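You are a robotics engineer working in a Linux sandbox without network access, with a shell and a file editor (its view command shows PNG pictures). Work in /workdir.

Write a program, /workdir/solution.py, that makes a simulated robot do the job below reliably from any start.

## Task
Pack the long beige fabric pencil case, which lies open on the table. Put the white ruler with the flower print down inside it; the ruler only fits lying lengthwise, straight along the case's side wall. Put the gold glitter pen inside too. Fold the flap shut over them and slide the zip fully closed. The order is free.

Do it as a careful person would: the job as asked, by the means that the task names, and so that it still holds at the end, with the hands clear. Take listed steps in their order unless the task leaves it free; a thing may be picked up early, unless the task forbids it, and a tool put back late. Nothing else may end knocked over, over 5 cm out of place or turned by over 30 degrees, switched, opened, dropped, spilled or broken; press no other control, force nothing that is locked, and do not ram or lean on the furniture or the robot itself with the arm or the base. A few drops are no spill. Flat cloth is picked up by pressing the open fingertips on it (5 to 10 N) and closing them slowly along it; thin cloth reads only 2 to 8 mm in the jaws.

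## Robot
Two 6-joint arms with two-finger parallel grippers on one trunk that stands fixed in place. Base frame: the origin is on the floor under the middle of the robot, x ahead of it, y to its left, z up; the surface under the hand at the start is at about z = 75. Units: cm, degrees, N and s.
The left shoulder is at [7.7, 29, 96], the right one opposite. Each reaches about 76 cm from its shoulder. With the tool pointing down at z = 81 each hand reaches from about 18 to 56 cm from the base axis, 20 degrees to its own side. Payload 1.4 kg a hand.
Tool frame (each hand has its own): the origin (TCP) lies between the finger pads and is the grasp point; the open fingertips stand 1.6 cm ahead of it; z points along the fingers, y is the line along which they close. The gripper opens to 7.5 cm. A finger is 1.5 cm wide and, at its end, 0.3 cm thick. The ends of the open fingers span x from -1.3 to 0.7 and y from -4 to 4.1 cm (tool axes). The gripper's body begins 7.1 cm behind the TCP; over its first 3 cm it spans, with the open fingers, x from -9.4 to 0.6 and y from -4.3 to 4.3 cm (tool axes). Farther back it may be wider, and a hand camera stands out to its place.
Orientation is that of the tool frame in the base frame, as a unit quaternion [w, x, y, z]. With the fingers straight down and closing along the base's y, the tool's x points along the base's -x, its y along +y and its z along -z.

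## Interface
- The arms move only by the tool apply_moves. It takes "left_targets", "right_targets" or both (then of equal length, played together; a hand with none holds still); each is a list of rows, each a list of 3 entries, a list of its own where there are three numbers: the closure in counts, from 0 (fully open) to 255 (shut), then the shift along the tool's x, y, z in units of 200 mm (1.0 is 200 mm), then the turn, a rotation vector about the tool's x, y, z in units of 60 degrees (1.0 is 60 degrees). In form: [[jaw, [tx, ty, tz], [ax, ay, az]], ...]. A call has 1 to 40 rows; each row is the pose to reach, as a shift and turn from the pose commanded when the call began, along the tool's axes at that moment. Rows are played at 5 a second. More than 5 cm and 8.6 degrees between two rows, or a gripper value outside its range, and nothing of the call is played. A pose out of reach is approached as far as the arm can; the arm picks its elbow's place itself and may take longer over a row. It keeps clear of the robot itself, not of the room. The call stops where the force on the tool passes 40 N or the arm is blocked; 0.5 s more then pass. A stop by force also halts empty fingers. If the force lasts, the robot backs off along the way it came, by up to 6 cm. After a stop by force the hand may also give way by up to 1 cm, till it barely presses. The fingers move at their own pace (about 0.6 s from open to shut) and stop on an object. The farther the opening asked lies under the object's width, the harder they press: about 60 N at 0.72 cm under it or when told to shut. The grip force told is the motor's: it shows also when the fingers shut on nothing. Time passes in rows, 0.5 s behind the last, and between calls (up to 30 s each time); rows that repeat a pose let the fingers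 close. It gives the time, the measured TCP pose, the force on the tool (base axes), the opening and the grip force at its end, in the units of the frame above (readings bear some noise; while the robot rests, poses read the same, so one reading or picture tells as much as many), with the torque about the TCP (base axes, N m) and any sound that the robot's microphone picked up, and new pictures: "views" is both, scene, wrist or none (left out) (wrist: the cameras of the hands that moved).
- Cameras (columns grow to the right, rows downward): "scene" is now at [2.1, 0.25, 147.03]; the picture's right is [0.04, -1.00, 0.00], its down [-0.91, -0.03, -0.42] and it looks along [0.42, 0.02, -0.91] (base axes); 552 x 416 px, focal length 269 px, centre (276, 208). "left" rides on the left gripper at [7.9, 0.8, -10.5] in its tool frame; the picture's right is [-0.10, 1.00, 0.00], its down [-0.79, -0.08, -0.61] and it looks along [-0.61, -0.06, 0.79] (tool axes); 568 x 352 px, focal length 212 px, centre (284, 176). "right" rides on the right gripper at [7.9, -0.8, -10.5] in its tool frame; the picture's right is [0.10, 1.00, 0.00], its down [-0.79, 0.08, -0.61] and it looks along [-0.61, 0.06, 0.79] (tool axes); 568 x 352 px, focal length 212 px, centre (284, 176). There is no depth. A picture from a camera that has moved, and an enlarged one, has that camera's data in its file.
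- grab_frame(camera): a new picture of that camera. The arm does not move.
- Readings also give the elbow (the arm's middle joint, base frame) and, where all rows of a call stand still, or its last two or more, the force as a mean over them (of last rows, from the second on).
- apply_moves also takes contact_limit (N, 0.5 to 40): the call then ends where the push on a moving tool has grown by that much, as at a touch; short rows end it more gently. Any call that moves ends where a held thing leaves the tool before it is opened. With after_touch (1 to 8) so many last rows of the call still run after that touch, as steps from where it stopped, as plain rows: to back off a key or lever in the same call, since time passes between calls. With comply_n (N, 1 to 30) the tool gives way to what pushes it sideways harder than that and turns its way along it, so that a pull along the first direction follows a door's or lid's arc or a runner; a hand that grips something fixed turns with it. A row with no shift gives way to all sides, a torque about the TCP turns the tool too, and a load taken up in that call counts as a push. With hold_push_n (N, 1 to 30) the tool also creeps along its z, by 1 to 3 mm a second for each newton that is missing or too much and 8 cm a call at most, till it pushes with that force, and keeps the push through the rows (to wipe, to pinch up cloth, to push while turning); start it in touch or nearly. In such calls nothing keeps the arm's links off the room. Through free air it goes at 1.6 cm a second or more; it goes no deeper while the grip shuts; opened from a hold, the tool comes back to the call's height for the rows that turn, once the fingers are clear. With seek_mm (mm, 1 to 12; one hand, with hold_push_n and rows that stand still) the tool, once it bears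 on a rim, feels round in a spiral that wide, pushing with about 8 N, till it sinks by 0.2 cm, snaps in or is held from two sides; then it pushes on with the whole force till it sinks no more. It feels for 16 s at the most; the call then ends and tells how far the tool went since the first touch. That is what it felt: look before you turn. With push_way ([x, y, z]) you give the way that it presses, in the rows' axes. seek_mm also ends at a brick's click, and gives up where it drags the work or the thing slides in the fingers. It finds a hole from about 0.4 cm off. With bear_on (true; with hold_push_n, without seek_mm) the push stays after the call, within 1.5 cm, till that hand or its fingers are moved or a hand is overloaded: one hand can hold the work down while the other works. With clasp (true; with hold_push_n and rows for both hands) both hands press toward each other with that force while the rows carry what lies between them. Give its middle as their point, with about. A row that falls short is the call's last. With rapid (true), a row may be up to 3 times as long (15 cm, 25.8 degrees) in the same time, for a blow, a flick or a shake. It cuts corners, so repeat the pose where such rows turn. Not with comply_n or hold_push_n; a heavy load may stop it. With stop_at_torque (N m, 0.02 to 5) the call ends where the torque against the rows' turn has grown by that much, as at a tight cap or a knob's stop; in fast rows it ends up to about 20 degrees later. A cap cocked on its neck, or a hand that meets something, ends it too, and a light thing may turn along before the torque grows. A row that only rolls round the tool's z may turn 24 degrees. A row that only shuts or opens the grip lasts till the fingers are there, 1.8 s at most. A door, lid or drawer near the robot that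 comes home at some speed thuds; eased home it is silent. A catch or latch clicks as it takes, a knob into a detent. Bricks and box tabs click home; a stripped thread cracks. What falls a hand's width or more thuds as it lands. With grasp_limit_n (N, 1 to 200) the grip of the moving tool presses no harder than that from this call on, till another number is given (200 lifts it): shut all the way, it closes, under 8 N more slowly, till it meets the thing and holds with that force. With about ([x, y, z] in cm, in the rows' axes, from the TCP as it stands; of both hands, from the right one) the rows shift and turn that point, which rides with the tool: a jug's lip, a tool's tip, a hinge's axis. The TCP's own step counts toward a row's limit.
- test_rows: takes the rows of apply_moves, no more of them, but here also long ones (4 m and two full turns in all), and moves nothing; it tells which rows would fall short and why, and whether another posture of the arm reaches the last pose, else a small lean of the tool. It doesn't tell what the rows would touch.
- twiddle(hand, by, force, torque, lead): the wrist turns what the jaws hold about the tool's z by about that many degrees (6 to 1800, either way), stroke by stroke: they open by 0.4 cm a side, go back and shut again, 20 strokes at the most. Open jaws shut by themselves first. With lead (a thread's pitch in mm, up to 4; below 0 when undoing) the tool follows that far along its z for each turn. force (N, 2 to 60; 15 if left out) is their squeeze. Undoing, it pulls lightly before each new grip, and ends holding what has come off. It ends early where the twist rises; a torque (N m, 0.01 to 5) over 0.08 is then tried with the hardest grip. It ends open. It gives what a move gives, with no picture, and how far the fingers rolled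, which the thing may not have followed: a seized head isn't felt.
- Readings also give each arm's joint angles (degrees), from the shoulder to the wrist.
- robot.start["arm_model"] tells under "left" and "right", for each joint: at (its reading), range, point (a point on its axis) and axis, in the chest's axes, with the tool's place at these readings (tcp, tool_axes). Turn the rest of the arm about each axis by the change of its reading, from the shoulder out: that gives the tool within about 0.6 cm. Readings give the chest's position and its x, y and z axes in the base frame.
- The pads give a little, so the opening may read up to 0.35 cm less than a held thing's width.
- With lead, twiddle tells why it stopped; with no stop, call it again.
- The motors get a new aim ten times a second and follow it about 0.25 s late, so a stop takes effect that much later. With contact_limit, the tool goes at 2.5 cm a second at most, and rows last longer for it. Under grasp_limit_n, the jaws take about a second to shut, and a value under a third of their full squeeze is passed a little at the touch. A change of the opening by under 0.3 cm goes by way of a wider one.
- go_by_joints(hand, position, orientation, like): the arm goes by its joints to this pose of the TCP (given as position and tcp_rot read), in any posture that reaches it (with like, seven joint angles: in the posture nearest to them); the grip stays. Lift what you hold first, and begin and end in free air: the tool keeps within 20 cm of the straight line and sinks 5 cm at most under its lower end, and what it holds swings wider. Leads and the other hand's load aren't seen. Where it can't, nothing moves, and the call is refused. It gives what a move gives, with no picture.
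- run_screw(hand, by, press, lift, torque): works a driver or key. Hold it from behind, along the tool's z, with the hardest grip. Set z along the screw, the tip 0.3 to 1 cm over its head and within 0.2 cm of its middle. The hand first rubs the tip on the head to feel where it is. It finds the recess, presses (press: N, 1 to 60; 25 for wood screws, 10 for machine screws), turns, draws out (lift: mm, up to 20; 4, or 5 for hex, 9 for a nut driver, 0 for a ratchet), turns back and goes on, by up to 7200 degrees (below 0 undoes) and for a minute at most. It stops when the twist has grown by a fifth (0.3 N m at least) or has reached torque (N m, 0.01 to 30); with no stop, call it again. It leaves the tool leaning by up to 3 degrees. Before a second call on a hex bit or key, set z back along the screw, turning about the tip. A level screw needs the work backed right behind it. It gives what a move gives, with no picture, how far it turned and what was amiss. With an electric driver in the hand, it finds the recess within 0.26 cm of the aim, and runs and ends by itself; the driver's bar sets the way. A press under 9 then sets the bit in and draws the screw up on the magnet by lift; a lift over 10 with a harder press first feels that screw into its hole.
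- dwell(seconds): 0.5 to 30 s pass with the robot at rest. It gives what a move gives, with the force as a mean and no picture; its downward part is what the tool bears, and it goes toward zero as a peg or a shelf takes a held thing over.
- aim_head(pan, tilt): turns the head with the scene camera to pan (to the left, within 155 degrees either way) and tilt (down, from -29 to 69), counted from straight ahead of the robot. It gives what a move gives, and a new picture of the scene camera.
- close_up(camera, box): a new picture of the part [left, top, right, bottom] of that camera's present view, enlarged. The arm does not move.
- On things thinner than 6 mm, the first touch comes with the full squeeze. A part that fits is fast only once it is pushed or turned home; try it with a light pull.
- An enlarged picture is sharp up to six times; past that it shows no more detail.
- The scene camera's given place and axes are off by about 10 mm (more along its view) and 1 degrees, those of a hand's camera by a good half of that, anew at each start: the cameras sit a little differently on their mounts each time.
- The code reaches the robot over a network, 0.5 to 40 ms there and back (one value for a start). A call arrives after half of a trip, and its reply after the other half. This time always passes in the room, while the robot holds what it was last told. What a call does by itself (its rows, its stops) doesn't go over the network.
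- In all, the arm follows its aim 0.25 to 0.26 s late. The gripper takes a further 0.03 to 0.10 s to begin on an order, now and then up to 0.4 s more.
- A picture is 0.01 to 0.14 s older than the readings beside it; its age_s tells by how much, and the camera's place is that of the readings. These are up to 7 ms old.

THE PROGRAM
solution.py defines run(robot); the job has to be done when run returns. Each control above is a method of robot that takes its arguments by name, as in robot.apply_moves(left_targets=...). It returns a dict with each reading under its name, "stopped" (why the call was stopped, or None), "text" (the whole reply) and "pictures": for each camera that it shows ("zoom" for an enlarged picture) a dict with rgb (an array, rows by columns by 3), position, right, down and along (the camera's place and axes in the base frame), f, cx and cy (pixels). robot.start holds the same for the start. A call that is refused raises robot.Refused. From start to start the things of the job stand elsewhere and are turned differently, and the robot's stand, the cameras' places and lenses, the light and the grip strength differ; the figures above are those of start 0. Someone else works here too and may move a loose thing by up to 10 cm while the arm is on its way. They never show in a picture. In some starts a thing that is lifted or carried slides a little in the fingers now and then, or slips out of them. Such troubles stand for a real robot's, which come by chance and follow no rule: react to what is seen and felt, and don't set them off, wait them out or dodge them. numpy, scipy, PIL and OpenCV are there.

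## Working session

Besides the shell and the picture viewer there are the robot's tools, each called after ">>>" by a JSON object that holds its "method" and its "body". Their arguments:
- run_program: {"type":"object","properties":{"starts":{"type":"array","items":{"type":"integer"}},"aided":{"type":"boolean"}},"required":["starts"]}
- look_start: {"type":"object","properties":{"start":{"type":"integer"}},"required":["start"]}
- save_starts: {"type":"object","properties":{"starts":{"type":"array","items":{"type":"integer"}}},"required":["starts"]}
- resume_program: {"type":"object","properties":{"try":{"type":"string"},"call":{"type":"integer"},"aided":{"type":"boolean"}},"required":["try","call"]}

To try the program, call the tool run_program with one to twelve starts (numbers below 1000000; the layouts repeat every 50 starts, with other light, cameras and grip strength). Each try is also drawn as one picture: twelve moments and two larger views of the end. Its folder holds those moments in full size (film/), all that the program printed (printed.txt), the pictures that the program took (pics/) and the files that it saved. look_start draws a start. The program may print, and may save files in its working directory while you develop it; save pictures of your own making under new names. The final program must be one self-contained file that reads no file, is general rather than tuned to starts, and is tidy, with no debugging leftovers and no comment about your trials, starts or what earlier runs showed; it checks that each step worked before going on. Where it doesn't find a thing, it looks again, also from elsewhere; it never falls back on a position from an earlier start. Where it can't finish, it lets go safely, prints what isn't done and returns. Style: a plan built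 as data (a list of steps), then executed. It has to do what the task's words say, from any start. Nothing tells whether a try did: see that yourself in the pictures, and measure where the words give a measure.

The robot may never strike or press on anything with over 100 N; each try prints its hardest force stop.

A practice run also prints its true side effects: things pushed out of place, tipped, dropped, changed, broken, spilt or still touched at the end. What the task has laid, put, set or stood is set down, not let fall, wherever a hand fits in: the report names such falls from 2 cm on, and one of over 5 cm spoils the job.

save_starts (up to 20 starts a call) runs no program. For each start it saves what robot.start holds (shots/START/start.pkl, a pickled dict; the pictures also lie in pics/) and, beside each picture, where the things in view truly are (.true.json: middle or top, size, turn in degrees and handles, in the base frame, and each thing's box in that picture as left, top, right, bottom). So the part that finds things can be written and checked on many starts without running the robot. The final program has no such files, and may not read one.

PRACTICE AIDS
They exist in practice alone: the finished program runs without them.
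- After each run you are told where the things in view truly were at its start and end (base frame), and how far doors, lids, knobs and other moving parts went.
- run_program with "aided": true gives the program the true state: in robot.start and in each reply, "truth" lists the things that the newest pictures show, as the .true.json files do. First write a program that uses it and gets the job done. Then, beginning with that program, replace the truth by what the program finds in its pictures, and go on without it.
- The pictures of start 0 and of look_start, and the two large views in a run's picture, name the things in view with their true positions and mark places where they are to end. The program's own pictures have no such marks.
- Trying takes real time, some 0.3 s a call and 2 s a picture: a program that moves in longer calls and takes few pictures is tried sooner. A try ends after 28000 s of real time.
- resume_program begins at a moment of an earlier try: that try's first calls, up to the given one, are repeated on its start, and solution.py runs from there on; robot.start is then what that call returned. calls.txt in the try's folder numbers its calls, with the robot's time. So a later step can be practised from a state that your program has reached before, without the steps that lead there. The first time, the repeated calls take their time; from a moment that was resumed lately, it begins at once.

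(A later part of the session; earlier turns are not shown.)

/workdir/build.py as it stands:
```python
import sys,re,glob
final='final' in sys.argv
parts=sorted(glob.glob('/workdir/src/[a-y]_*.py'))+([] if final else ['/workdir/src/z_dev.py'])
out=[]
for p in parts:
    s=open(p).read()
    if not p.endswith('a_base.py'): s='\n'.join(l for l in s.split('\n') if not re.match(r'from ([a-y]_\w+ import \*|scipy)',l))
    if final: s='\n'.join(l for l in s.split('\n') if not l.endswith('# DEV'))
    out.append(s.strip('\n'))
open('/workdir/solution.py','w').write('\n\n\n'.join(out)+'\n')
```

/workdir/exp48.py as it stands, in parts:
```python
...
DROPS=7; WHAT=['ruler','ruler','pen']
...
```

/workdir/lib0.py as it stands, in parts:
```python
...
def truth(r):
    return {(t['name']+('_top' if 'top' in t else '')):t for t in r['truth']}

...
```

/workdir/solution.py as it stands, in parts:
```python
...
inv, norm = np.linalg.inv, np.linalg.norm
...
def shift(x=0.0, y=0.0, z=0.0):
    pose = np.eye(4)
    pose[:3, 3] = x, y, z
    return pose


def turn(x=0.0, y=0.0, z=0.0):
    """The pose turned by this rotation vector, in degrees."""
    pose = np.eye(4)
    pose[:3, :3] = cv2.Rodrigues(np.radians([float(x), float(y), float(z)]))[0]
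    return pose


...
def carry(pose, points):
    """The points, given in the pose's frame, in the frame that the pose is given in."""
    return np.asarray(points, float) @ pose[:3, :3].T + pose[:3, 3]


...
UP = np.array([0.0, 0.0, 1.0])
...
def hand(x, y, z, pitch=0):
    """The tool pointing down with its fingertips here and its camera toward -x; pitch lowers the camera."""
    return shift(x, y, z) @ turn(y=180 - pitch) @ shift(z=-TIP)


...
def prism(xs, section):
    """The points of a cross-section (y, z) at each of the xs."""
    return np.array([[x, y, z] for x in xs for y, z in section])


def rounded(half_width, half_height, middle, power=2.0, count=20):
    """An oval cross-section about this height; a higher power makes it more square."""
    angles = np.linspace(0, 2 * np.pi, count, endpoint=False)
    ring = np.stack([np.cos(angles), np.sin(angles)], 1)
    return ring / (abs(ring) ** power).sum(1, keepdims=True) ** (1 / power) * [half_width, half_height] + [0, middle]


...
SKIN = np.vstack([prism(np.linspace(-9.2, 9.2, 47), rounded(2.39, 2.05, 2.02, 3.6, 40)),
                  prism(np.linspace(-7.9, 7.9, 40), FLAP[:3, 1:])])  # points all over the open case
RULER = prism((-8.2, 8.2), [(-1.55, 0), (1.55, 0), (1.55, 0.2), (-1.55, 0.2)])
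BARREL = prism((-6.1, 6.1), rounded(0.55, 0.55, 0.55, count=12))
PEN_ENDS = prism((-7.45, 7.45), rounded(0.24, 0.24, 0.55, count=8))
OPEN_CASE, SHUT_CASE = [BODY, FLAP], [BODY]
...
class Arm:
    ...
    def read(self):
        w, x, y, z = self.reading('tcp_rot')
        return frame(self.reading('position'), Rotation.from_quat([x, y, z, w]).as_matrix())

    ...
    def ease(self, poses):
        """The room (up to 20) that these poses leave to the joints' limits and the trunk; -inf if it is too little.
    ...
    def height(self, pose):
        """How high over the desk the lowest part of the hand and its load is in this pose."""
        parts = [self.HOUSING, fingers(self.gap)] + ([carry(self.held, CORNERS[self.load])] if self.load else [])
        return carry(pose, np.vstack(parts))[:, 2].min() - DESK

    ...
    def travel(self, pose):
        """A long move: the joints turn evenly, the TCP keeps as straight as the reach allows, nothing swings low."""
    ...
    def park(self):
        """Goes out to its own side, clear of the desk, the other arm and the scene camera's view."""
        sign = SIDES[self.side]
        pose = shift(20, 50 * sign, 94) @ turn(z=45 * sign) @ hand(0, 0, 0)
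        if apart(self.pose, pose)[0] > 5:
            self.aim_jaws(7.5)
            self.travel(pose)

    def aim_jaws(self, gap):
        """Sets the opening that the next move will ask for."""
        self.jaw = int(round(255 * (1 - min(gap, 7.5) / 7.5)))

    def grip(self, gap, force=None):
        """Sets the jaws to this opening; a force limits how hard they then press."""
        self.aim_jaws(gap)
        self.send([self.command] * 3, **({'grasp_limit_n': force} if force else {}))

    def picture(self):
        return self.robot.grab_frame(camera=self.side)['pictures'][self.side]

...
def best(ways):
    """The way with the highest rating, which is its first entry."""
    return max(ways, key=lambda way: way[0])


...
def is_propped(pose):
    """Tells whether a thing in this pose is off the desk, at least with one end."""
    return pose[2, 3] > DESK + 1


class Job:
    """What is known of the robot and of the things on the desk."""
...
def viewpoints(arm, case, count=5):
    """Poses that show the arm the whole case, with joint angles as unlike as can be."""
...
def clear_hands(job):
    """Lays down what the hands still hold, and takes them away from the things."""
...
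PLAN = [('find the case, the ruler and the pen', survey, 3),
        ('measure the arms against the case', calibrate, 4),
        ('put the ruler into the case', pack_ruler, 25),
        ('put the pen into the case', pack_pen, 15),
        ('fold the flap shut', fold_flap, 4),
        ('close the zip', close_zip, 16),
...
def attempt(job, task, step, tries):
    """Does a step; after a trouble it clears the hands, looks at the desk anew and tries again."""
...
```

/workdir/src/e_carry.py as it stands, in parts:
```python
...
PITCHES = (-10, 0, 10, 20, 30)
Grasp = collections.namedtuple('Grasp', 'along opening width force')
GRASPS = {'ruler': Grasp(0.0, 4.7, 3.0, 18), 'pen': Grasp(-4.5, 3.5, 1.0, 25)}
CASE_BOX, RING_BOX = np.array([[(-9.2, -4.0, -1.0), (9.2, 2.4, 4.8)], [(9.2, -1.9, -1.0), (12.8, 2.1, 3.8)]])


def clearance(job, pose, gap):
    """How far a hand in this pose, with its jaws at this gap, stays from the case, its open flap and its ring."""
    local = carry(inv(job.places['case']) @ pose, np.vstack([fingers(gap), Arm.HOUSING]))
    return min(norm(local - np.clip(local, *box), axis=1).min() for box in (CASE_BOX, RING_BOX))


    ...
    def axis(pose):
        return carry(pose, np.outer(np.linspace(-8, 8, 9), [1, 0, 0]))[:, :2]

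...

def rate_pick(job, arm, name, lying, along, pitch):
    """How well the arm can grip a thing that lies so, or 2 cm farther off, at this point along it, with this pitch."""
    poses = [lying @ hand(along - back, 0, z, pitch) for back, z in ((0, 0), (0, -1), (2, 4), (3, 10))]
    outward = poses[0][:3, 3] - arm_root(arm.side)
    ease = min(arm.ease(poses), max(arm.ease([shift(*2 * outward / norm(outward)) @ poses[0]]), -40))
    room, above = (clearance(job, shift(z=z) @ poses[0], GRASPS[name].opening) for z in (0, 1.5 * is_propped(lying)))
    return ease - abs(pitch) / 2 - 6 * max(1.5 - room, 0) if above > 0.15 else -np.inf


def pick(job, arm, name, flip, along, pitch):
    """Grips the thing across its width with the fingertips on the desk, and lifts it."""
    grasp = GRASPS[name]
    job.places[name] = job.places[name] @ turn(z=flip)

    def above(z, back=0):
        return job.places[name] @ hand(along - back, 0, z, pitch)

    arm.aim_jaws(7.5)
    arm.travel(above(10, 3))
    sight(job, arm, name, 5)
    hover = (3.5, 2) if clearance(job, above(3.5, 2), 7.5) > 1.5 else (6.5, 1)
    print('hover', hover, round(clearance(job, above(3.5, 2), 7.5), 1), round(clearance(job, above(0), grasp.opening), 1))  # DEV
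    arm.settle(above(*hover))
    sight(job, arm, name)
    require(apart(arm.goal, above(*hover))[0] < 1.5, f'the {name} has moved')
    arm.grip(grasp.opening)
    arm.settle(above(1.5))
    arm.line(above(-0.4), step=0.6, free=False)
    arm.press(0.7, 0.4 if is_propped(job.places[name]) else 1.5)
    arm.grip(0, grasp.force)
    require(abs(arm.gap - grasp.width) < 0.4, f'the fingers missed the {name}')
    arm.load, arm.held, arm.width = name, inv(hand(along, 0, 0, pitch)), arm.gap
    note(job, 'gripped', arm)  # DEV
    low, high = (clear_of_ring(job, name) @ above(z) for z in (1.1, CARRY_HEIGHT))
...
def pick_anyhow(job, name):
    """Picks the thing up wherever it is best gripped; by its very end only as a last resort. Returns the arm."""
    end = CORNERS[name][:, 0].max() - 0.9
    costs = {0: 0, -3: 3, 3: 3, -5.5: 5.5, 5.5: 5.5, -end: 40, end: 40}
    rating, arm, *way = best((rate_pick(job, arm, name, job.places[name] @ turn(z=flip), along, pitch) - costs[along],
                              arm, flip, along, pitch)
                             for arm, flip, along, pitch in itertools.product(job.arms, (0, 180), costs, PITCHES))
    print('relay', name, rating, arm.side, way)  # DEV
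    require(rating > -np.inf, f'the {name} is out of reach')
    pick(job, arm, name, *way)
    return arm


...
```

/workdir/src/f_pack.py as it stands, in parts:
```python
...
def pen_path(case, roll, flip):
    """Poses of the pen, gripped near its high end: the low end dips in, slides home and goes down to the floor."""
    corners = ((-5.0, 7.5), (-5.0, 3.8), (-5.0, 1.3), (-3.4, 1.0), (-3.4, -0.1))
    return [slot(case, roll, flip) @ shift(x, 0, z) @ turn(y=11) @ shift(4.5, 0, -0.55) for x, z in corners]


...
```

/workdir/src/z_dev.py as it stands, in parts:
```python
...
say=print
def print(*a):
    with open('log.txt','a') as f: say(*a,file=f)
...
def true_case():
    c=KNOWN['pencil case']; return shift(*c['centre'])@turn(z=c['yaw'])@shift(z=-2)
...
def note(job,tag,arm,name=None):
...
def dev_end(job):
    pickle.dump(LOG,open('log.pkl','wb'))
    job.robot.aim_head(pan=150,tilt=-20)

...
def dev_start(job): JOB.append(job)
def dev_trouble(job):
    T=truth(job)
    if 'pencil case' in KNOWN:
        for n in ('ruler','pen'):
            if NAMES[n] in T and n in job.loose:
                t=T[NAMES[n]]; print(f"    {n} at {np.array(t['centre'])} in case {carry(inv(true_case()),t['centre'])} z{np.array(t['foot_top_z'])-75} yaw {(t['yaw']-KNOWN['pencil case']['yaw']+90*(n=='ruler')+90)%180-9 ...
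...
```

```bash
cd /workdir && cat ed.py && python - <<'E'
p='/workdir/src/e_carry.py'; s=open(p).read()
def rep(a,b):
    global s
    assert s.count(a)==1,(s.count(a),a); s=s.replace(a,b)
rep('''CASE_BOX, RING_BOX = np.array([[(-9.2, -4.0, -1.0), (9.2, 2.4, 4.8)], [(9.2, -1.9, -1.0), (12.8, 2.1, 3.8)]])
''','''BODY_BOX, FLAP_BOX, RING_BOX = np.array([[(-9.2, -2.4, -1.0), (9.2, 2.4, 4.8)], [(-9.2, -4.0, 2.0), (9.2, -2.4, 4.8)],
                                         [(9.2, -1.9, -1.0), (12.8, 2.1, 3.8)]])
''')
rep("for box in (CASE_BOX, RING_BOX))","for box in (BODY_BOX, FLAP_BOX, RING_BOX))")
rep('''Grasp = collections.namedtuple('Grasp', 'along opening width force')
GRASPS = {'ruler': Grasp(0.0, 4.7, 3.0, 18), 'pen': Grasp(-4.5, 3.5, 1.0, 25)}
''','''Grasp = collections.namedtuple('Grasp', 'along width force')
GRASPS = {'ruler': Grasp(0.0, 3.0, 18), 'pen': Grasp(-4.5, 1.0, 25)}
OPENINGS = {'ruler': {0: 4.7}, 'pen': {0: 3.5, -26: 2.4, 26: 2.4}}  # for each lean that the hand may come down with
''')
rep('''def rate_pick(job, arm, name, lying, along, pitch):
    """How well the arm can grip a thing that lies so, or 2 cm farther off, at this point along it, with this pitch."""
    poses = [lying @ hand(along - back, 0, z, pitch) for back, z in ((0, 0), (0, -1), (2, 4), (3, 10))]
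''','''def over_thing(along, z, pitch, lean):
    """The hand this high over its grip, in the thing's frame; it leans sideways about the pen's axis."""
    return shift(z=PEN_RADIUS) @ turn(x=lean) @ hand(along, 0, z - PEN_RADIUS, pitch)


def rate_pick(job, arm, name, lying, along, pitch, lean=0):
    """How well the arm can grip a thing that lies so, or 2 cm farther off, at this point along it."""
    poses = [lying @ over_thing(along - back, z, pitch, lean) for back, z in ((0, 0), (0, -1), (2, 4), (3, 10))]
''')
rep("poses[0], GRASPS[name].opening) for z in","poses[0], OPENINGS[name][lean]) for z in")
rep("return ease - abs(pitch) / 2 - 6","return ease - abs(pitch) / 2 - abs(lean) / 2 - 6")
rep("def pick(job, arm, name, flip, along, pitch):","def pick(job, arm, name, flip, along, pitch, lean=0):")
rep("return job.places[name] @ hand(along - back, 0, z, pitch)","return job.places[name] @ over_thing(along - back, z, pitch, lean)")
rep("above(0), grasp.opening)","above(0), OPENINGS[name][lean])")
rep("arm.grip(grasp.opening)","arm.grip(OPENINGS[name][lean])")
rep('''    rating, arm, *way = best((rate_pick(job, arm, name, job.places[name] @ turn(z=flip), along, pitch) - costs[along],
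                              arm, flip, along, pitch)
                             for arm, flip, along, pitch in itertools.product(job.arms, (0, 180), costs, PITCHES))
''','''    ways = itertools.product(job.arms, (0, 180), costs, PITCHES, OPENINGS[name])
    rating, arm, *way = best((rate_pick(job, arm, name, job.places[name] @ turn(z=flip), along, *angles) - costs[along],
                              arm, flip, along, *angles) for arm, flip, along, *angles in ways)
''')
open(p,'w').write(s)
import glob
for p in glob.glob('src/[ab]_*.py'):
    s=open(p).read()
    if 'BARREL = ' in s:
        rep('''BARREL = prism((-6.1, 6.1), rounded(0.55, 0.55, 0.55, count=12))
PEN_ENDS = prism((-7.45, 7.45), rounded(0.24, 0.24, 0.55, count=8))''','''PEN_RADIUS = 0.55
BARREL = prism((-6.1, 6.1), rounded(PEN_RADIUS, PEN_RADIUS, PEN_RADIUS, count=12))
PEN_ENDS = prism((-7.45, 7.45), rounded(0.24, 0.24, PEN_RADIUS, count=8))''')
        open(p,'w').write(s)
p='src/f_pack.py'; s=open(p).read(); rep("shift(4.5, 0, -0.55)","shift(4.5, 0, -PEN_RADIUS)"); open(p,'w').write(s)
E
grep -n "\.opening" src/*.py
cat > exp_collect.py <<'E'


DATA = []


def true_pen(job):
    T = truth(job); t = T.get('glitter pen')
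    if t is None: return None
    c = np.array(t['centre']); b = T.get('pen button')
    if b: tilt = np.degrees(np.arcsin(np.clip((c[2] - b['centre'][2]) / 7.3, -1, 1))); sure = True
    else:
        span = t['foot_top_z'][1] - t['foot_top_z'][0]
        tilt = np.degrees(np.arcsin(np.clip((span - 1.35) / 13.7, 0, 1))) * (span > 1.7); sure = tilt < 2
        def cost(tilt):
            ax = carry(inv(true_case()) @ shift(*c) @ turn(z=t['yaw']) @ turn(y=-tilt), prism(np.linspace(-7, 7, 57), [(0, 0)]))
            d = cdist(ax, SKIN).min(1)
            inside = (abs(ax[:, 0]) < 9.2) & (abs(ax[:, 1]) < 2.4) & (ax[:, 2] < 3.9)
            low = (ax[:, 2] < 3.5)
            return abs(d.min() - 0.5) + 3 * ((inside & low).any() and (~inside & low).any())
        tilt = min((tilt, -tilt), key=cost)
    return shift(*c) @ turn(z=t['yaw']) @ turn(y=-tilt) @ shift(z=-.55)


real_sight = sight
def sight(job, arm, name, span=3.0):
    if name == 'pen' and is_propped(job.places[name]):
        old = job.places['case']
        with contextlib.suppress(Trouble): real_sight(job, arm, 'case', 2)
        job.places['pen'] = job.places['case'] @ inv(old) @ job.places['pen']
        return
    return real_sight(job, arm, name, span)


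def shoot(job, arm, tag, poses):
    views = []
    for pose in poses:
        arm.aim_jaws(7.5); arm.travel(pose)
        pic = arm.picture()
        pen = true_pen(job)
        views.append(dict(picture={k: pic[k] for k in ('rgb', 'f', 'cx', 'cy', 'position', 'right', 'down', 'along')}, tool=arm.pose, mount=arm.mount,
                          pen=pen, button='pen button' in truth(job), truth=truth(job)))
    arm.park()
    DATA.append(dict(tag=tag, side=arm.side, views=views, case=job.places['case'], true_case=true_case(), last=job.places['pen']))
    pens = sorted([v for v in views if v['pen'] is not None], key=lambda v: v['button'])
    return pens[-1]['pen'] if pens else None


def run(robot):
    job = Job(robot); dev_start(job)
    for step in PLAN[:3]: attempt(job, *step)
    rng = np.random.default_rng(int(abs(job.places['case'][1, 3]) * 1000))
    viewer = job.arms[int(job.places['case'][1, 3] < 0)]
    poses = viewpoints(viewer, job.home)
    try:
        shoot(job, viewer, 'ref', poses)
        for k in range(DROPS):
            for n in range(3):
                try:
                    if n:
                        clear_hands(job)
                        job.places['pen'] = job.places['case'] @ inv(true_case()) @ true_pen(job)
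                    arm = pick_anyhow(job, 'pen')
                    note(job, 'FETCHED', arm)
                    for _ in range(400):
                        if rng.random() < .55 - .4 * (k > DROPS - 3): x, y, yaw = rng.uniform(-9, 9), rng.uniform(-7, 7), rng.uniform(0, 360)
                        else: x, y, yaw = rng.uniform(-6, 6), rng.uniform(-4, 3) if k > DROPS - 3 else rng.choice([-4.3, 1.4, 1.4]), rng.normal(0, 9) + 180 * rng.integers(2)
                        p = job.places['case'] @ shift(x, y, rng.uniform(7.5, 9.5)) @ turn(z=yaw) @ turn(y=rng.uniform(0, 11)) @ turn(x=rng.uniform(-15, 15)) @ inv(arm.held)
                        if arm.ease([p]) > 8 and arm.height(p) > 6.5: break
                    arm.travel(p)
                    with contextlib.suppress(Trouble): arm.grip(arm.gap + 2)
                    break
                except Trouble as t:
                    say(k, str(t)[:70]); print('TROUBLE', t)
            else:
                say('GAVE UP', k); break
            robot.dwell(seconds=1.5)
            clear_hands(job); print('DROP', k); dev_trouble(job)
            pen = shoot(job, viewer, k, poses)
            if pen is None: break
            local = inv(true_case()) @ pen
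            job.places['pen'] = job.places['case'] @ local
            if abs(local[0, 3]) < 4 and abs(local[1, 3]) < 2 and local[2, 3] < 1.2: say('inside', k); break
    except Exception as e:
        say('ERR', repr(e))
    pickle.dump(DATA, open('data.pkl', 'wb'))
    dev_end(job)
E
python build.py; echo "DROPS=7" >> solution.py; cat exp_collect.py >> solution.py; python -c "import solution"
```

```text
def sub(f,*pairs):
    p='/workdir/src/'+f; s=open(p).read()
    for a,b in pairs:
        assert s.count(a)==1,(f,a,s.count(a)); s=s.replace(a,b)
    open(p,'w').write(s)
```

>>> {"method": "run_program", "body": {"starts": [53,57,62,66,71,76,79,83,87,91,94,98], "aided": true}}

```text
start 53: the program ran to its end; ended at 600 s after 482 calls; force stops 0; side effects: none; picture: runs/056_start53/film.png
truly, at the start (base frame, cm): floral ruler middle [43.5, 9.4, 75.1], turned -100.0 degrees; pencil case top [55.0, -5.0, 75.3], turned -90.0 degrees; glitter pen middle [47.1, -6.2, 75.6], turned 67.0 degrees; pencil case flap middle [51.8, -5.0, 78.9], turned to 110.0 degrees (shut 0.0, open 110.0); key ring middle [54.6, -16.1, 76.9], turned to -0.2 degrees (shut -5.0, open 110.0); pencil case middle [55.0, -5.0, 77.0], turned -90.0 degrees; rubber stamp middle [65.0, 39.0, 78.9], turned -90.0 degrees; stapler arm middle [65.5, 53.8, 79.1], turned to -0.0 degrees (shut 0.0, open 9.0); stapler middle [65.5, 54.0, 76.6], turned -84.0 degrees; zebra bookmark middle [68.3, -22.2, 76.5], turned -90.0 degrees
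truly, at the end (base frame, cm): floral ruler middle [55.1, -5.9, 75.4], turned -176.0 degrees; pencil case top [55.3, -5.6, 75.3], turned -88.0 degrees; glitter pen middle [55.1, -9.4, 77.8], turned -92.0 degrees; pencil case flap middle [52.1, -5.7, 78.9], turned to 110.0 degrees (shut 0.0, open 110.0); pencil case zip middle [55.0, 2.0, 79.5], slid to 16.0 (shut 0.0, open 16.0)
truly, parts that move: pencil case flap turns from 0 (shut) to 110 (open) degrees: 110 at the start, 110 to 110 on the way, 110 at the end; key ring turns from -5 (shut) to 110 (open) degrees: -0.2 at the start, -1.6 to -0.2 on the way, -1.6 at the end; stapler arm turns from 0 (shut) to 9 (open) degrees: -0 at the start, -0 to -0 on the way, -0 at the end; pencil case zip slides from 0 (shut) to 160 (open) mm: 160 at the start, 160 to 160 on the way, 160 at the end; pen button slides from 0 (shut) to 4 (open) mm: -0 at the start, -0 to -0 on the way, -0 at the end; letter scale tare button slides from 0 (shut) to 2 (open) mm: -0 at the start, -0 to -0 on the way, -0 at the end

start 57: the program ran to its end; ended at 621 s after 529 calls; force stops 0; side effects: none; picture: runs/056_start57/film.png
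truly, at the start (base frame, cm): floral ruler middle [46.8, 15.3, 75.1], turned -62.0 degrees; pencil case top [38.5, -12.4, 75.3], turned -150.0 degrees; glitter pen middle [43.4, -26.0, 75.6], turned -173.0 degrees; pencil case flap middle [36.9, -9.6, 78.9], turned to 110.0 degrees (shut 0.0, open 110.0); pencil case zip middle [45.1, -8.7, 79.5], slid to 16.0 (shut 0.0, open 16.0); key ring middle [28.7, -17.6, 76.9], turned to -0.2 degrees (shut -5.0, open 110.0); pencil case middle [38.5, -12.4, 77.0], turned -150.0 degrees; rubber stamp middle [55.0, 39.0, 78.9], turned -90.0 degrees; stapler arm middle [55.5, 53.8, 79.1], turned to -0.0 degrees (shut 0.0, open 9.0); zebra bookmark middle [58.3, -22.2, 76.5], turned -90.0 degrees; stapler middle [55.5, 54.0, 76.6], turned -84.0 degrees; wrapped craft mat middle [58.1, -33.9, 75.1], turned -91.0 degrees; bird bookmark middle [60.2, -16.6, 76.5], turned -90.0 degrees; wrapped notebook middle [62.4, -20.1, 75.8], turned -90.0 degrees; letter scale tare button middle [62.9, 37.5, 76.9], slid to -0.0 (shut 0.0, open 0.2); bear sticky note pack middle [57.6, -43.0, 75.2], turned -90.0 degrees
truly, at the end (base frame, cm): floral ruler middle [37.6, -11.3, 75.4], turned -68.0 degrees; pencil case top [37.6, -10.7, 75.3], turned -158.0 degrees; glitter pen middle [32.2, -12.7, 78.2], turned -160.0 degrees; pencil case flap middle [36.4, -7.8, 78.9], turned to 110.0 degrees (shut 0.0, open 110.0); pencil case zip middle [44.6, -7.9, 79.5], slid to 16.0 (shut 0.0, open 16.0); key ring middle [27.3, -14.6, 76.8], turned to -3.2 degrees (shut -5.0, open 110.0); pencil case middle [37.6, -10.7, 77.0], turned -158.0 degrees; pen button middle [38.7, -10.3, 75.9], slid to -0.0 (shut 0.0, open 0.4); zebra bookmark middle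 [58.3, -22.2, 76.5], turned -90.0 degrees; bird bookmark middle [60.2, -16.6, 76.5], turned -90.0 degrees; wrapped notebook middle [62.4, -20.1, 75.8], turned -90.0 degrees; wrapped craft mat middle [58.1, -33.9, 75.1], turned -91.0 degrees; pencil middle [64.2, -28.4, 75.4], turned -180.0 degrees; rubber stamp middle [55.0, 39.0, 78.9], turned -90.0 degrees; stapler middle [55.5, 54.0, 76.6], turned -84.0 degrees; heart corner bookmark middle [68.1, -23.6, 76.6], turned -90.0 degrees
truly, parts that move: pencil case flap turns from 0 (shut) to 110 (open) degrees: 110 at the start, 109.9 to 110 on the way, 110 at the end; pencil case zip slides from 0 (shut) to 160 (open) mm: 160 at the start, 160 to 160 on the way, 160 at the end; key ring turns from -5 (shut) to 110 (open) degrees: -0.2 at the start, -3.2 to -0.2 on the way, -3.2 at the end; stapler arm turns from 0 (shut) to 9 (open) degrees: -0 at the start, -0 to -0 on the way, -0 at the end; letter scale tare button slides from 0 (shut) to 2 (open) mm: -0 at the start, -0 to -0 on the way, -0 at the end; pen button slides from 0 (shut) to 4 (open) mm: -0 at the start, -0 to -0 on the way, -0 at the end; top pedestal drawer slides from 0 (shut) to 455 (open) mm: 0 at the start, 0 to 0 on the way, 0 at the end
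2 the fingers missed the pen
5 the fingers missed the pen
6 the fingers missed the pen
6 the right arm stopped short: stopped in row 7 (right hand): the held t
6 the pen slipped out
GAVE UP 6

start 62: the program ran to its end; ended at 604 s after 495 calls; force stops 0; side effects: none; picture: runs/056_start62/film.png
truly, at the start (base frame, cm): floral ruler middle [40.7, 25.4, 75.1], turned 121.0 degrees; pencil case top [39.6, 2.6, 75.3], turned -122.0 degrees; glitter pen middle [26.3, -6.5, 75.6], turned 88.0 degrees; pencil case flap middle [36.9, 4.3, 78.9], turned to 110.0 degrees (shut 0.0, open 110.0); key ring middle [33.4, -6.6, 76.9], turned to -0.2 degrees (shut -5.0, open 110.0); pencil case middle [39.6, 2.6, 77.0], turned -122.0 degrees; zebra bookmark middle [58.3, -12.2, 76.5], turned -90.0 degrees; bird bookmark middle [60.2, -6.6, 76.5], turned -90.0 degrees; wrapped craft mat middle [58.1, -23.9, 75.1], turned -91.0 degrees; wrapped notebook middle [62.4, -10.1, 75.8], turned -90.0 degrees; tape dispenser middle [66.0, 16.5, 78.6], turned -4.0 degrees
truly, at the end (base frame, cm): floral ruler middle [41.7, 1.3, 75.4], turned -24.0 degrees; pencil case top [42.2, 1.2, 75.3], turned -114.0 degrees; glitter pen middle [36.7, 2.8, 75.5], turned 71.0 degrees; pencil case flap middle [39.3, 2.5, 78.9], turned to 110.0 degrees (shut 0.0, open 110.0); pencil case zip middle [45.3, 8.1, 79.5], slid to 16.0 (shut 0.0, open 16.0)
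truly, parts that move: pencil case flap turns from 0 (shut) to 110 (open) degrees: 110 at the start, 110 to 110 on the way, 110 at the end; key ring turns from -5 (shut) to 110 (open) degrees: -0.2 at the start, -5 to -0.2 on the way, -5 at the end; stapler arm turns from 0 (shut) to 9 (open) degrees: -0 at the start, -0 to -0 on the way, -0 at the end; pencil case zip slides from 0 (shut) to 160 (open) mm: 160 at the start, 160 to 160 on the way, 160 at the end; pen button slides from 0 (shut) to 4 (open) mm: -0 at the start, -0 to -0 on the way, -0 at the end; letter scale tare button slides from 0 (shut) to 2 (open) mm: -0 at the start, -0 to -0 on the way, -0 at the end
2 the fingers missed the pen

start 66: the program ran to its end; ended at 485 s after 400 calls; force stops 0; side effects: pencil case is still touched; picture: runs/056_start66/film.png
truly, at the start (base frame, cm): floral ruler middle [28.5, 24.1, 75.1], turned -58.0 degrees; pencil case top [36.2, 6.5, 75.3], turned -32.0 degrees; glitter pen middle [42.1, -9.3, 75.6], turned -173.0 degrees; pencil case flap middle [34.5, 3.8, 78.9], turned to 110.0 degrees (shut 0.0, open 110.0); pencil case zip middle [29.8, 10.5, 79.5], slid to 16.0 (shut 0.0, open 16.0); pencil case middle [36.2, 6.5, 77.0], turned -32.0 degrees; key ring middle [45.4, 0.3, 76.9], turned to -0.2 degrees (shut -5.0, open 110.0); zebra bookmark middle [58.3, -17.1, 76.5], turned -90.0 degrees; bird bookmark middle [60.2, -11.5, 76.5], turned -90.0 degrees; tape dispenser middle [66.0, 11.5, 78.6], turned -4.0 degrees; wrapped notebook middle [62.4, -15.1, 75.8], turned -90.0 degrees; rubber stamp middle [55.0, 44.0, 78.9], turned -90.0 degrees; wrapped craft mat middle [58.1, -28.9, 75.1], turned -91.0 degrees
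truly, at the end (base frame, cm): floral ruler middle [36.5, 5.5, 75.5], turned -99.0 degrees; pencil case top [36.2, 5.7, 75.4], turned -9.0 degrees; glitter pen middle [40.3, 6.9, 79.6], turned 175.0 degrees; pencil case flap middle [35.7, 2.7, 79.1], turned to 110.0 degrees (shut 0.0, open 110.0); pencil case zip middle [28.8, 7.2, 79.5], slid to 16.0 (shut 0.0, open 16.0); pencil case middle [36.2, 5.8, 77.1], turned -9.0 degrees; pen button middle [47.7, 6.1, 79.5], slid to -0.0 (shut 0.0, open 0.4); key ring middle [47.1, 3.7, 76.9], turned to -1.2 degrees (shut -5.0, open 110.0); tape dispenser middle [66.0, 11.5, 78.6], turned -4.0 degrees; bird bookmark middle [60.2, -11.5, 76.5], turned -90.0 degrees; zebra bookmark middle [58.3, -17.1, 76.5], turned -90.0 degrees; wrapped notebook middle [62.4, -15.1, 75.8], turned -90.0 degrees; heart corner bookmark middle [68.1, -18.5, 76.6], turned -90.0 degrees; pencil middle [64.2, -23.4, 75.4], turned -180.0 degrees; rubber stamp middle [55.0, 44.0, 78.9], turned -90.0 degrees; wrapped craft mat middle [58.1, -28.9, 75.1], turned -91.0 degrees
truly, parts that move: pencil case flap turns from 0 (shut) to 110 (open) degrees: 110 at the start, 110 to 110 on the way, 110 at the end; pencil case zip slides from 0 (shut) to 160 (open) mm: 160 at the start, 160 to 160 on the way, 160 at the end; key ring turns from -5 (shut) to 110 (open) degrees: -0.2 at the start, -1.2 to -0.2 on the way, -1.2 at the end; stapler arm turns from 0 (shut) to 9 (open) degrees: -0 at the start, -0 to -0 on the way, -0 at the end; pen button slides from 0 (shut) to 4 (open) mm: -0 at the start, -0 to -0 on the way, -0 at the end; letter scale tare button slides from 0 (shut) to 2 (open) mm: -0 at the start, -0 to -0 on the way, -0 at the end
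0 the pen is not where it was
4 the fingers missed the pen
4 the fingers missed the pen
4 the fingers missed the pen
GAVE UP 4

start 71: the program ran to its end; ended at 364 s after 288 calls; force stops 0; side effects: pencil case is still touched; picture: runs/056_start71/film.png
truly, at the start (base frame, cm): floral ruler middle [35.8, 31.1, 75.1], turned 6.0 degrees; pencil case top [44.0, 5.8, 75.3], turned -52.0 degrees; glitter pen middle [33.9, -0.4, 75.6], turned -96.0 degrees; pencil case flap middle [41.5, 3.8, 78.9], turned to 110.0 degrees (shut 0.0, open 110.0); pencil case zip middle [39.3, 11.8, 79.5], slid to 16.0 (shut 0.0, open 16.0); pencil case middle [44.0, 5.8, 77.0], turned -52.0 degrees; key ring middle [50.6, -3.1, 76.9], turned to -0.2 degrees (shut -5.0, open 110.0); zebra bookmark middle [63.3, -12.2, 76.5], turned -90.0 degrees; tape dispenser middle [71.0, 16.5, 78.6], turned -4.0 degrees; bird bookmark middle [65.2, -6.6, 76.5], turned -90.0 degrees; rubber stamp middle [60.0, 49.0, 78.9], turned -90.0 degrees
truly, at the end (base frame, cm): floral ruler middle [42.6, 4.9, 75.4], turned 36.0 degrees; pencil case top [42.8, 5.0, 75.3], turned -54.0 degrees; glitter pen middle [41.2, 9.6, 79.5], turned -59.0 degrees; pencil case flap middle [40.3, 3.2, 79.0], turned to 110.0 degrees (shut 0.0, open 110.0); pencil case zip middle [38.4, 11.2, 79.5], slid to 16.0 (shut 0.0, open 16.0); pencil case middle [42.8, 5.0, 77.0], turned -54.0 degrees; pen button middle [37.4, 15.9, 79.5], slid to -0.0 (shut 0.0, open 0.4); tape dispenser middle [71.0, 16.5, 78.6], turned -4.0 degrees; wrapped notebook middle [67.4, -10.1, 75.8], turned -90.0 degrees; pencil middle [69.2, -18.4, 75.4], turned -180.0 degrees; wrapped craft mat middle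 [63.1, -23.9, 75.1], turned -91.0 degrees; glue tape roller middle [69.8, -23.3, 75.7], turned -90.0 degrees; clear sticky note pack middle [61.7, -53.0, 75.2], turned -90.0 degrees
truly, parts that move: pencil case flap turns from 0 (shut) to 110 (open) degrees: 110 at the start, 110 to 110 on the way, 110 at the end; pencil case zip slides from 0 (shut) to 160 (open) mm: 160 at the start, 160 to 160 on the way, 160 at the end; key ring turns from -5 (shut) to 110 (open) degrees: -0.2 at the start, -1.3 to -0.2 on the way, -1.3 at the end; pen button slides from 0 (shut) to 4 (open) mm: -0 at the start, -0 to -0 on the way, -0 at the end; letter scale tare button slides from 0 (shut) to 2 (open) mm: -0 at the start, -0 to -0 on the way, -0 at the end; stapler arm turns from 0 (shut) to 9 (open) degrees: -0 at the start, -0 to -0 on the way, -0 at the end
0 the pen is not where it was
2 the fingers missed the pen
2 the fingers missed the pen
2 the fingers missed the pen
GAVE UP 2

start 76: the program ran to its end; ended at 287 s after 221 calls; force stops 0; side effects: pen glitter is still touched; pencil case is still touched; picture: runs/056_start76/film.png
truly, at the start (base frame, cm): floral ruler middle [37.0, 25.2, 75.1], turned 102.0 degrees; pencil case top [51.8, 12.0, 75.3], turned -99.0 degrees; glitter pen middle [32.7, -5.1, 75.6], turned -76.0 degrees; pencil case flap middle [48.7, 12.5, 78.9], turned to 110.0 degrees (shut 0.0, open 110.0); key ring middle [49.7, 1.1, 76.9], turned to -0.2 degrees (shut -5.0, open 110.0); pencil case middle [51.8, 12.0, 77.0], turned -99.0 degrees; zebra bookmark middle [63.3, -12.1, 76.5], turned -90.0 degrees; bird bookmark middle [65.2, -6.5, 76.5], turned -90.0 degrees
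truly, at the end (base frame, cm): floral ruler middle [50.2, 11.1, 75.9], turned 5.0 degrees; pencil case top [49.7, 10.8, 76.0], turned -85.0 degrees; glitter pen middle [52.3, 9.8, 79.6], turned -80.0 degrees; pencil case flap middle [48.0, 10.6, 80.4], turned to 110.0 degrees (shut 0.0, open 110.0); pencil case zip middle [50.6, 18.5, 79.8], slid to 16.0 (shut 0.0, open 16.0); pencil case middle [50.3, 10.9, 77.5], turned -85.0 degrees; pen button middle [51.0, 17.0, 79.8], slid to -0.0 (shut 0.0, open 0.4); tape dispenser middle [71.0, 16.5, 78.6], turned -4.0 degrees; bird bookmark middle [65.2, -6.5, 76.5], turned -90.0 degrees; zebra bookmark middle [63.3, -12.1, 76.5], turned -90.0 degrees; wrapped notebook middle [67.4, -10.1, 75.8], turned -90.0 degrees; metal feather bookmark middle [74.6, -7.3, 76.6], turned -90.0 degrees; highlighter cap middle [79.2, -5.6, 75.6], turned -90.0 degrees; heart corner bookmark middle [73.1, -13.5, 76.6], turned -90.0 degrees; highlighter cap middle [80.9, -5.7, 75.6], turned -90.0 degrees; highlighter middle [79.2, -10.9, 75.6], turned -90.0 degrees
truly, parts that move: pencil case flap turns from 0 (shut) to 110 (open) degrees: 110 at the start, 110 to 110 on the way, 110 at the end; key ring turns from -5 (shut) to 110 (open) degrees: -0.2 at the start, -1.5 to -0.2 on the way, -1.5 at the end; pencil case zip slides from 0 (shut) to 160 (open) mm: 160 at the start, 160 to 160 on the way, 160 at the end; pen button slides from 0 (shut) to 4 (open) mm: -0 at the start, -0 to -0 on the way, -0 at the end; letter scale tare button slides from 0 (shut) to 2 (open) mm: -0 at the start, -0 to -0 on the way, -0 at the end; stapler arm turns from 0 (shut) to 9 (open) degrees: -0 at the start, -0 to -0 on the way, -0 at the end
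1 the fingers missed the pen
1 the fingers missed the pen
1 the fingers missed the pen
GAVE UP 1

start 79: the program ran to its end; ended at 276 s after 229 calls; force stops 0; side effects: pen glitter on the floor; picture: runs/056_start79/film.png
truly, at the start (base frame, cm): floral ruler middle [44.0, 31.3, 75.1], turned -55.0 degrees; pencil case top [41.9, 11.4, 75.3], turned 85.0 degrees; glitter pen middle [51.5, -7.4, 75.6], turned 172.0 degrees; pencil case flap middle [45.1, 11.1, 78.9], turned to 110.0 degrees (shut 0.0, open 110.0); key ring middle [43.3, 22.4, 76.9], turned to -0.2 degrees (shut -5.0, open 110.0); pencil case middle [41.9, 11.4, 77.0], turned 85.0 degrees
truly, at the end (base frame, cm): pencil case top [41.8, 11.4, 75.3], turned 84.0 degrees; glitter pen middle [21.7, 16.4, 3.5], turned -153.0 degrees; pencil case flap middle [45.0, 11.1, 78.9], turned to 110.0 degrees (shut 0.0, open 110.0); pencil case zip middle [41.0, 3.9, 79.5], slid to 16.0 (shut 0.0, open 16.0); key ring middle [43.3, 22.4, 76.9], turned to -0.4 degrees (shut -5.0, open 110.0)
truly, parts that move: pencil case flap turns from 0 (shut) to 110 (open) degrees: 110 at the start, 110 to 110 on the way, 110 at the end; key ring turns from -5 (shut) to 110 (open) degrees: -0.2 at the start, -0.4 to -0.2 on the way, -0.4 at the end; pencil case zip slides from 0 (shut) to 160 (open) mm: 160 at the start, 160 to 160 on the way, 160 at the end; pen button slides from 0 (shut) to 4 (open) mm: -0 at the start, -0 to -0 on the way, -0 at the end; letter scale tare button slides from 0 (shut) to 2 (open) mm: -0 at the start, -0 to -0 on the way, -0 at the end; stapler arm turns from 0 (shut) to 9 (open) degrees: -0 at the start, -0 to -0 on the way, -0 at the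 end
2 the pen is out of reach
2 the pen is out of reach
2 the pen is out of reach
GAVE UP 2

start 83: the program ran to its end; ended at 345 s after 266 calls; force stops 0; side effects: pencil case is still touched; picture: runs/056_start83/film.png
truly, at the start (base frame, cm): floral ruler middle [47.6, 26.7, 75.1], turned 19.0 degrees; pencil case top [48.1, -5.5, 75.3], turned 161.0 degrees; glitter pen middle [55.4, -26.2, 75.6], turned -73.0 degrees; pencil case flap middle [49.1, -2.5, 78.9], turned to 110.0 degrees (shut 0.0, open 110.0); key ring middle [37.7, -1.6, 76.9], turned to -0.2 degrees (shut -5.0, open 110.0); pencil case middle [48.1, -5.5, 77.0], turned 161.0 degrees; rubber stamp middle [65.0, 44.0, 78.9], turned -90.0 degrees; zebra bookmark middle [68.3, -17.2, 76.5], turned -90.0 degrees
truly, at the end (base frame, cm): floral ruler middle [47.8, -6.3, 75.4], turned -103.0 degrees; pencil case top [47.7, -6.4, 75.3], turned 166.0 degrees; glitter pen middle [43.0, -6.2, 79.6], turned 165.0 degrees; pencil case flap middle [48.5, -3.3, 78.9], turned to 110.0 degrees (shut 0.0, open 110.0); pencil case zip middle [55.0, -8.3, 79.5], slid to 16.0 (shut 0.0, open 16.0); key ring middle [37.1, -3.4, 76.8], turned to -1.9 degrees (shut -5.0, open 110.0); pencil case middle [47.7, -6.4, 77.0], turned 166.0 degrees; pen button middle [50.1, -8.1, 79.5], slid to -0.0 (shut 0.0, open 0.4); zebra bookmark middle [68.3, -17.2, 76.5], turned -90.0 degrees; bird bookmark middle [70.2, -11.6, 76.5], turned -90.0 degrees; wrapped notebook middle [72.4, -15.1, 75.8], turned -90.0 degrees; wrapped craft mat middle [68.1, -28.9, 75.1], turned -91.0 degrees; pencil middle [74.2, -23.4, 75.4], turned -180.0 degrees; tape dispenser middle [76.0, 11.5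, 78.6], turned -4.0 degrees; metal feather bookmark middle [79.6, -12.4, 76.6], turned -90.0 degrees; heart corner bookmark middle [78.1, -18.6, 76.6], turned -90.0 degrees
truly, parts that move: pencil case flap turns from 0 (shut) to 110 (open) degrees: 110 at the start, 110 to 110 on the way, 110 at the end; key ring turns from -5 (shut) to 110 (open) degrees: -0.2 at the start, -1.9 to -0.2 on the way, -1.9 at the end; pencil case zip slides from 0 (shut) to 160 (open) mm: 160 at the start, 160 to 160 on the way, 160 at the end; pen button slides from 0 (shut) to 4 (open) mm: -0 at the start, -0 to -0 on the way, -0 at the end; stapler arm turns from 0 (shut) to 9 (open) degrees: -0 at the start, -0 to -0 on the way, -0 at the end
2 the fingers missed the pen
2 the fingers missed the pen
2 the fingers missed the pen
GAVE UP 2

start 87: the program ran to its end; ended at 292 s after 238 calls; force stops 0; side effects: pen glitter on the floor; picture: runs/056_start87/film.png
truly, at the start (base frame, cm): floral ruler middle [58.1, 26.3, 75.1], turned 25.0 degrees; pencil case top [40.5, 0.5, 75.3], turned -142.0 degrees; glitter pen middle [45.2, -22.2, 75.6], turned -5.0 degrees; pencil case flap middle [38.5, 3.0, 78.9], turned to 110.0 degrees (shut 0.0, open 110.0); pencil case zip middle [46.5, 5.1, 79.5], slid to 16.0 (shut 0.0, open 16.0); key ring middle [31.5, -6.0, 76.9], turned to -0.2 degrees (shut -5.0, open 110.0); pencil case middle [40.5, 0.5, 77.0], turned -142.0 degrees; rubber stamp middle [65.0, 44.0, 78.9], turned -90.0 degrees
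truly, at the end (base frame, cm): floral ruler middle [40.1, 0.7, 75.4], turned -52.0 degrees; pencil case top [40.4, 0.4, 75.3], turned -142.0 degrees; glitter pen middle [-45.3, -36.1, 0.6], turned 135.0 degrees; pencil case flap middle [38.4, 2.9, 78.9], turned to 110.0 degrees (shut 0.0, open 110.0)
truly, parts that move: pencil case flap turns from 0 (shut) to 110 (open) degrees: 110 at the start, 110 to 110 on the way, 110 at the end; pencil case zip slides from 0 (shut) to 160 (open) mm: 160 at the start, 160 to 160 on the way, 160 at the end; key ring turns from -5 (shut) to 110 (open) degrees: -0.2 at the start, -5 to -0.2 on the way, -5 at the end; pen button slides from 0 (shut) to 4 (open) mm: -0 at the start, -0 to -0 on the way, -0 at the end; stapler arm turns from 0 (shut) to 9 (open) degrees: -0 at the start, -0 to -0 on the way, -0 at the end
0 the pen is not where it was
2 the pen is out of reach
2 the pen is out of reach
2 the pen is out of reach
GAVE UP 2

start 91: the program ran to its end; ended at 451 s after 359 calls; force stops 0; side effects: none; picture: runs/056_start91/film.png
truly, at the start (base frame, cm): floral ruler middle [37.5, 15.3, 75.1], turned -34.0 degrees; pencil case top [55.0, 5.0, 75.3], turned -90.0 degrees; glitter pen middle [45.6, -11.4, 75.6], turned 25.0 degrees; pencil case flap middle [51.8, 5.0, 78.9], turned to 110.0 degrees (shut 0.0, open 110.0); pencil case middle [55.0, 5.0, 77.0], turned -90.0 degrees; key ring middle [54.6, -6.1, 76.9], turned to -0.2 degrees (shut -5.0, open 110.0); zebra bookmark middle [68.3, -12.2, 76.5], turned -90.0 degrees
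truly, at the end (base frame, cm): floral ruler middle [53.5, 4.4, 75.4], turned 178.0 degrees; pencil case top [53.9, 4.4, 75.3], turned -92.0 degrees; glitter pen middle [58.2, 4.0, 75.5], turned -92.0 degrees; pencil case flap middle [50.7, 4.5, 78.9], turned to 110.0 degrees (shut 0.0, open 110.0); pencil case zip middle [54.2, 12.0, 79.5], slid to 16.0 (shut 0.0, open 16.0)
truly, parts that move: pencil case flap turns from 0 (shut) to 110 (open) degrees: 110 at the start, 110 to 110 on the way, 110 at the end; key ring turns from -5 (shut) to 110 (open) degrees: -0.2 at the start, -2.3 to -0.2 on the way, -2.3 at the end; pencil case zip slides from 0 (shut) to 160 (open) mm: 160 at the start, 160 to 160 on the way, 160 at the end; pen button slides from 0 (shut) to 4 (open) mm: -0 at the start, -0 to -0 on the way, -0 at the end
[93] pack_ruler: the second hand missed the ruler
1 the pen slipped out
3 the pen is out of reach
3 the pen is out of reach
3 the pen is out of reach
GAVE UP 3

start 94: the program ran to its end; ended at 401 s after 339 calls; force stops 0; side effects: none; picture: runs/056_start94/film.png
truly, at the start (base frame, cm): floral ruler middle [32.6, 23.4, 75.1], turned 162.0 degrees; pencil case top [46.1, 8.4, 75.3], turned -139.0 degrees; glitter pen middle [44.7, -11.4, 75.6], turned -58.0 degrees; pencil case flap middle [44.0, 10.8, 78.9], turned to 110.0 degrees (shut 0.0, open 110.0); key ring middle [37.5, 1.4, 76.9], turned to -0.2 degrees (shut -5.0, open 110.0); pencil case middle [46.1, 8.4, 77.0], turned -139.0 degrees; rubber stamp middle [60.0, 44.0, 78.9], turned -90.0 degrees; tape dispenser middle [71.0, 11.5, 78.6], turned -4.0 degrees; zebra bookmark middle [63.3, -17.2, 76.5], turned -90.0 degrees; bird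 bookmark middle [65.2, -11.6, 76.5], turned -90.0 degrees
truly, at the end (base frame, cm): floral ruler middle [45.9, 7.9, 75.4], turned -51.0 degrees; pencil case top [46.2, 7.6, 75.3], turned -141.0 degrees; glitter pen middle [43.9, 11.8, 75.6], turned -142.0 degrees; pencil case flap middle [44.1, 10.1, 78.9], turned to 110.0 degrees (shut 0.0, open 110.0); pencil case zip middle [52.0, 12.4, 79.5], slid to 16.0 (shut 0.0, open 16.0)
truly, parts that move: pencil case flap turns from 0 (shut) to 110 (open) degrees: 110 at the start, 110 to 110 on the way, 110 at the end; key ring turns from -5 (shut) to 110 (open) degrees: -0.2 at the start, -5 to -0.2 on the way, -5 at the end; stapler arm turns from 0 (shut) to 9 (open) degrees: -0 at the start, -0 to -0 on the way, -0 at the end; pencil case zip slides from 0 (shut) to 160 (open) mm: 160 at the start, 160 to 160 on the way, 160 at the end; pen button slides from 0 (shut) to 4 (open) mm: -0 at the start, -0 to -0 on the way, -0 at the end; letter scale tare button slides from 0 (shut) to 2 (open) mm: -0 at the start, -0 to -0 on the way, -0 at the end
[89] pack_ruler: the left arm stopped short: stopped in row 11 (left hand): the held thing left the tool; the command
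2 the left arm stopped short: stopped in row 14 (left hand): the held th
3 the pen is out of reach
3 the pen is out of reach
3 the pen is out of reach
GAVE UP 3

start 98: the simulator could not run this start; take another
```

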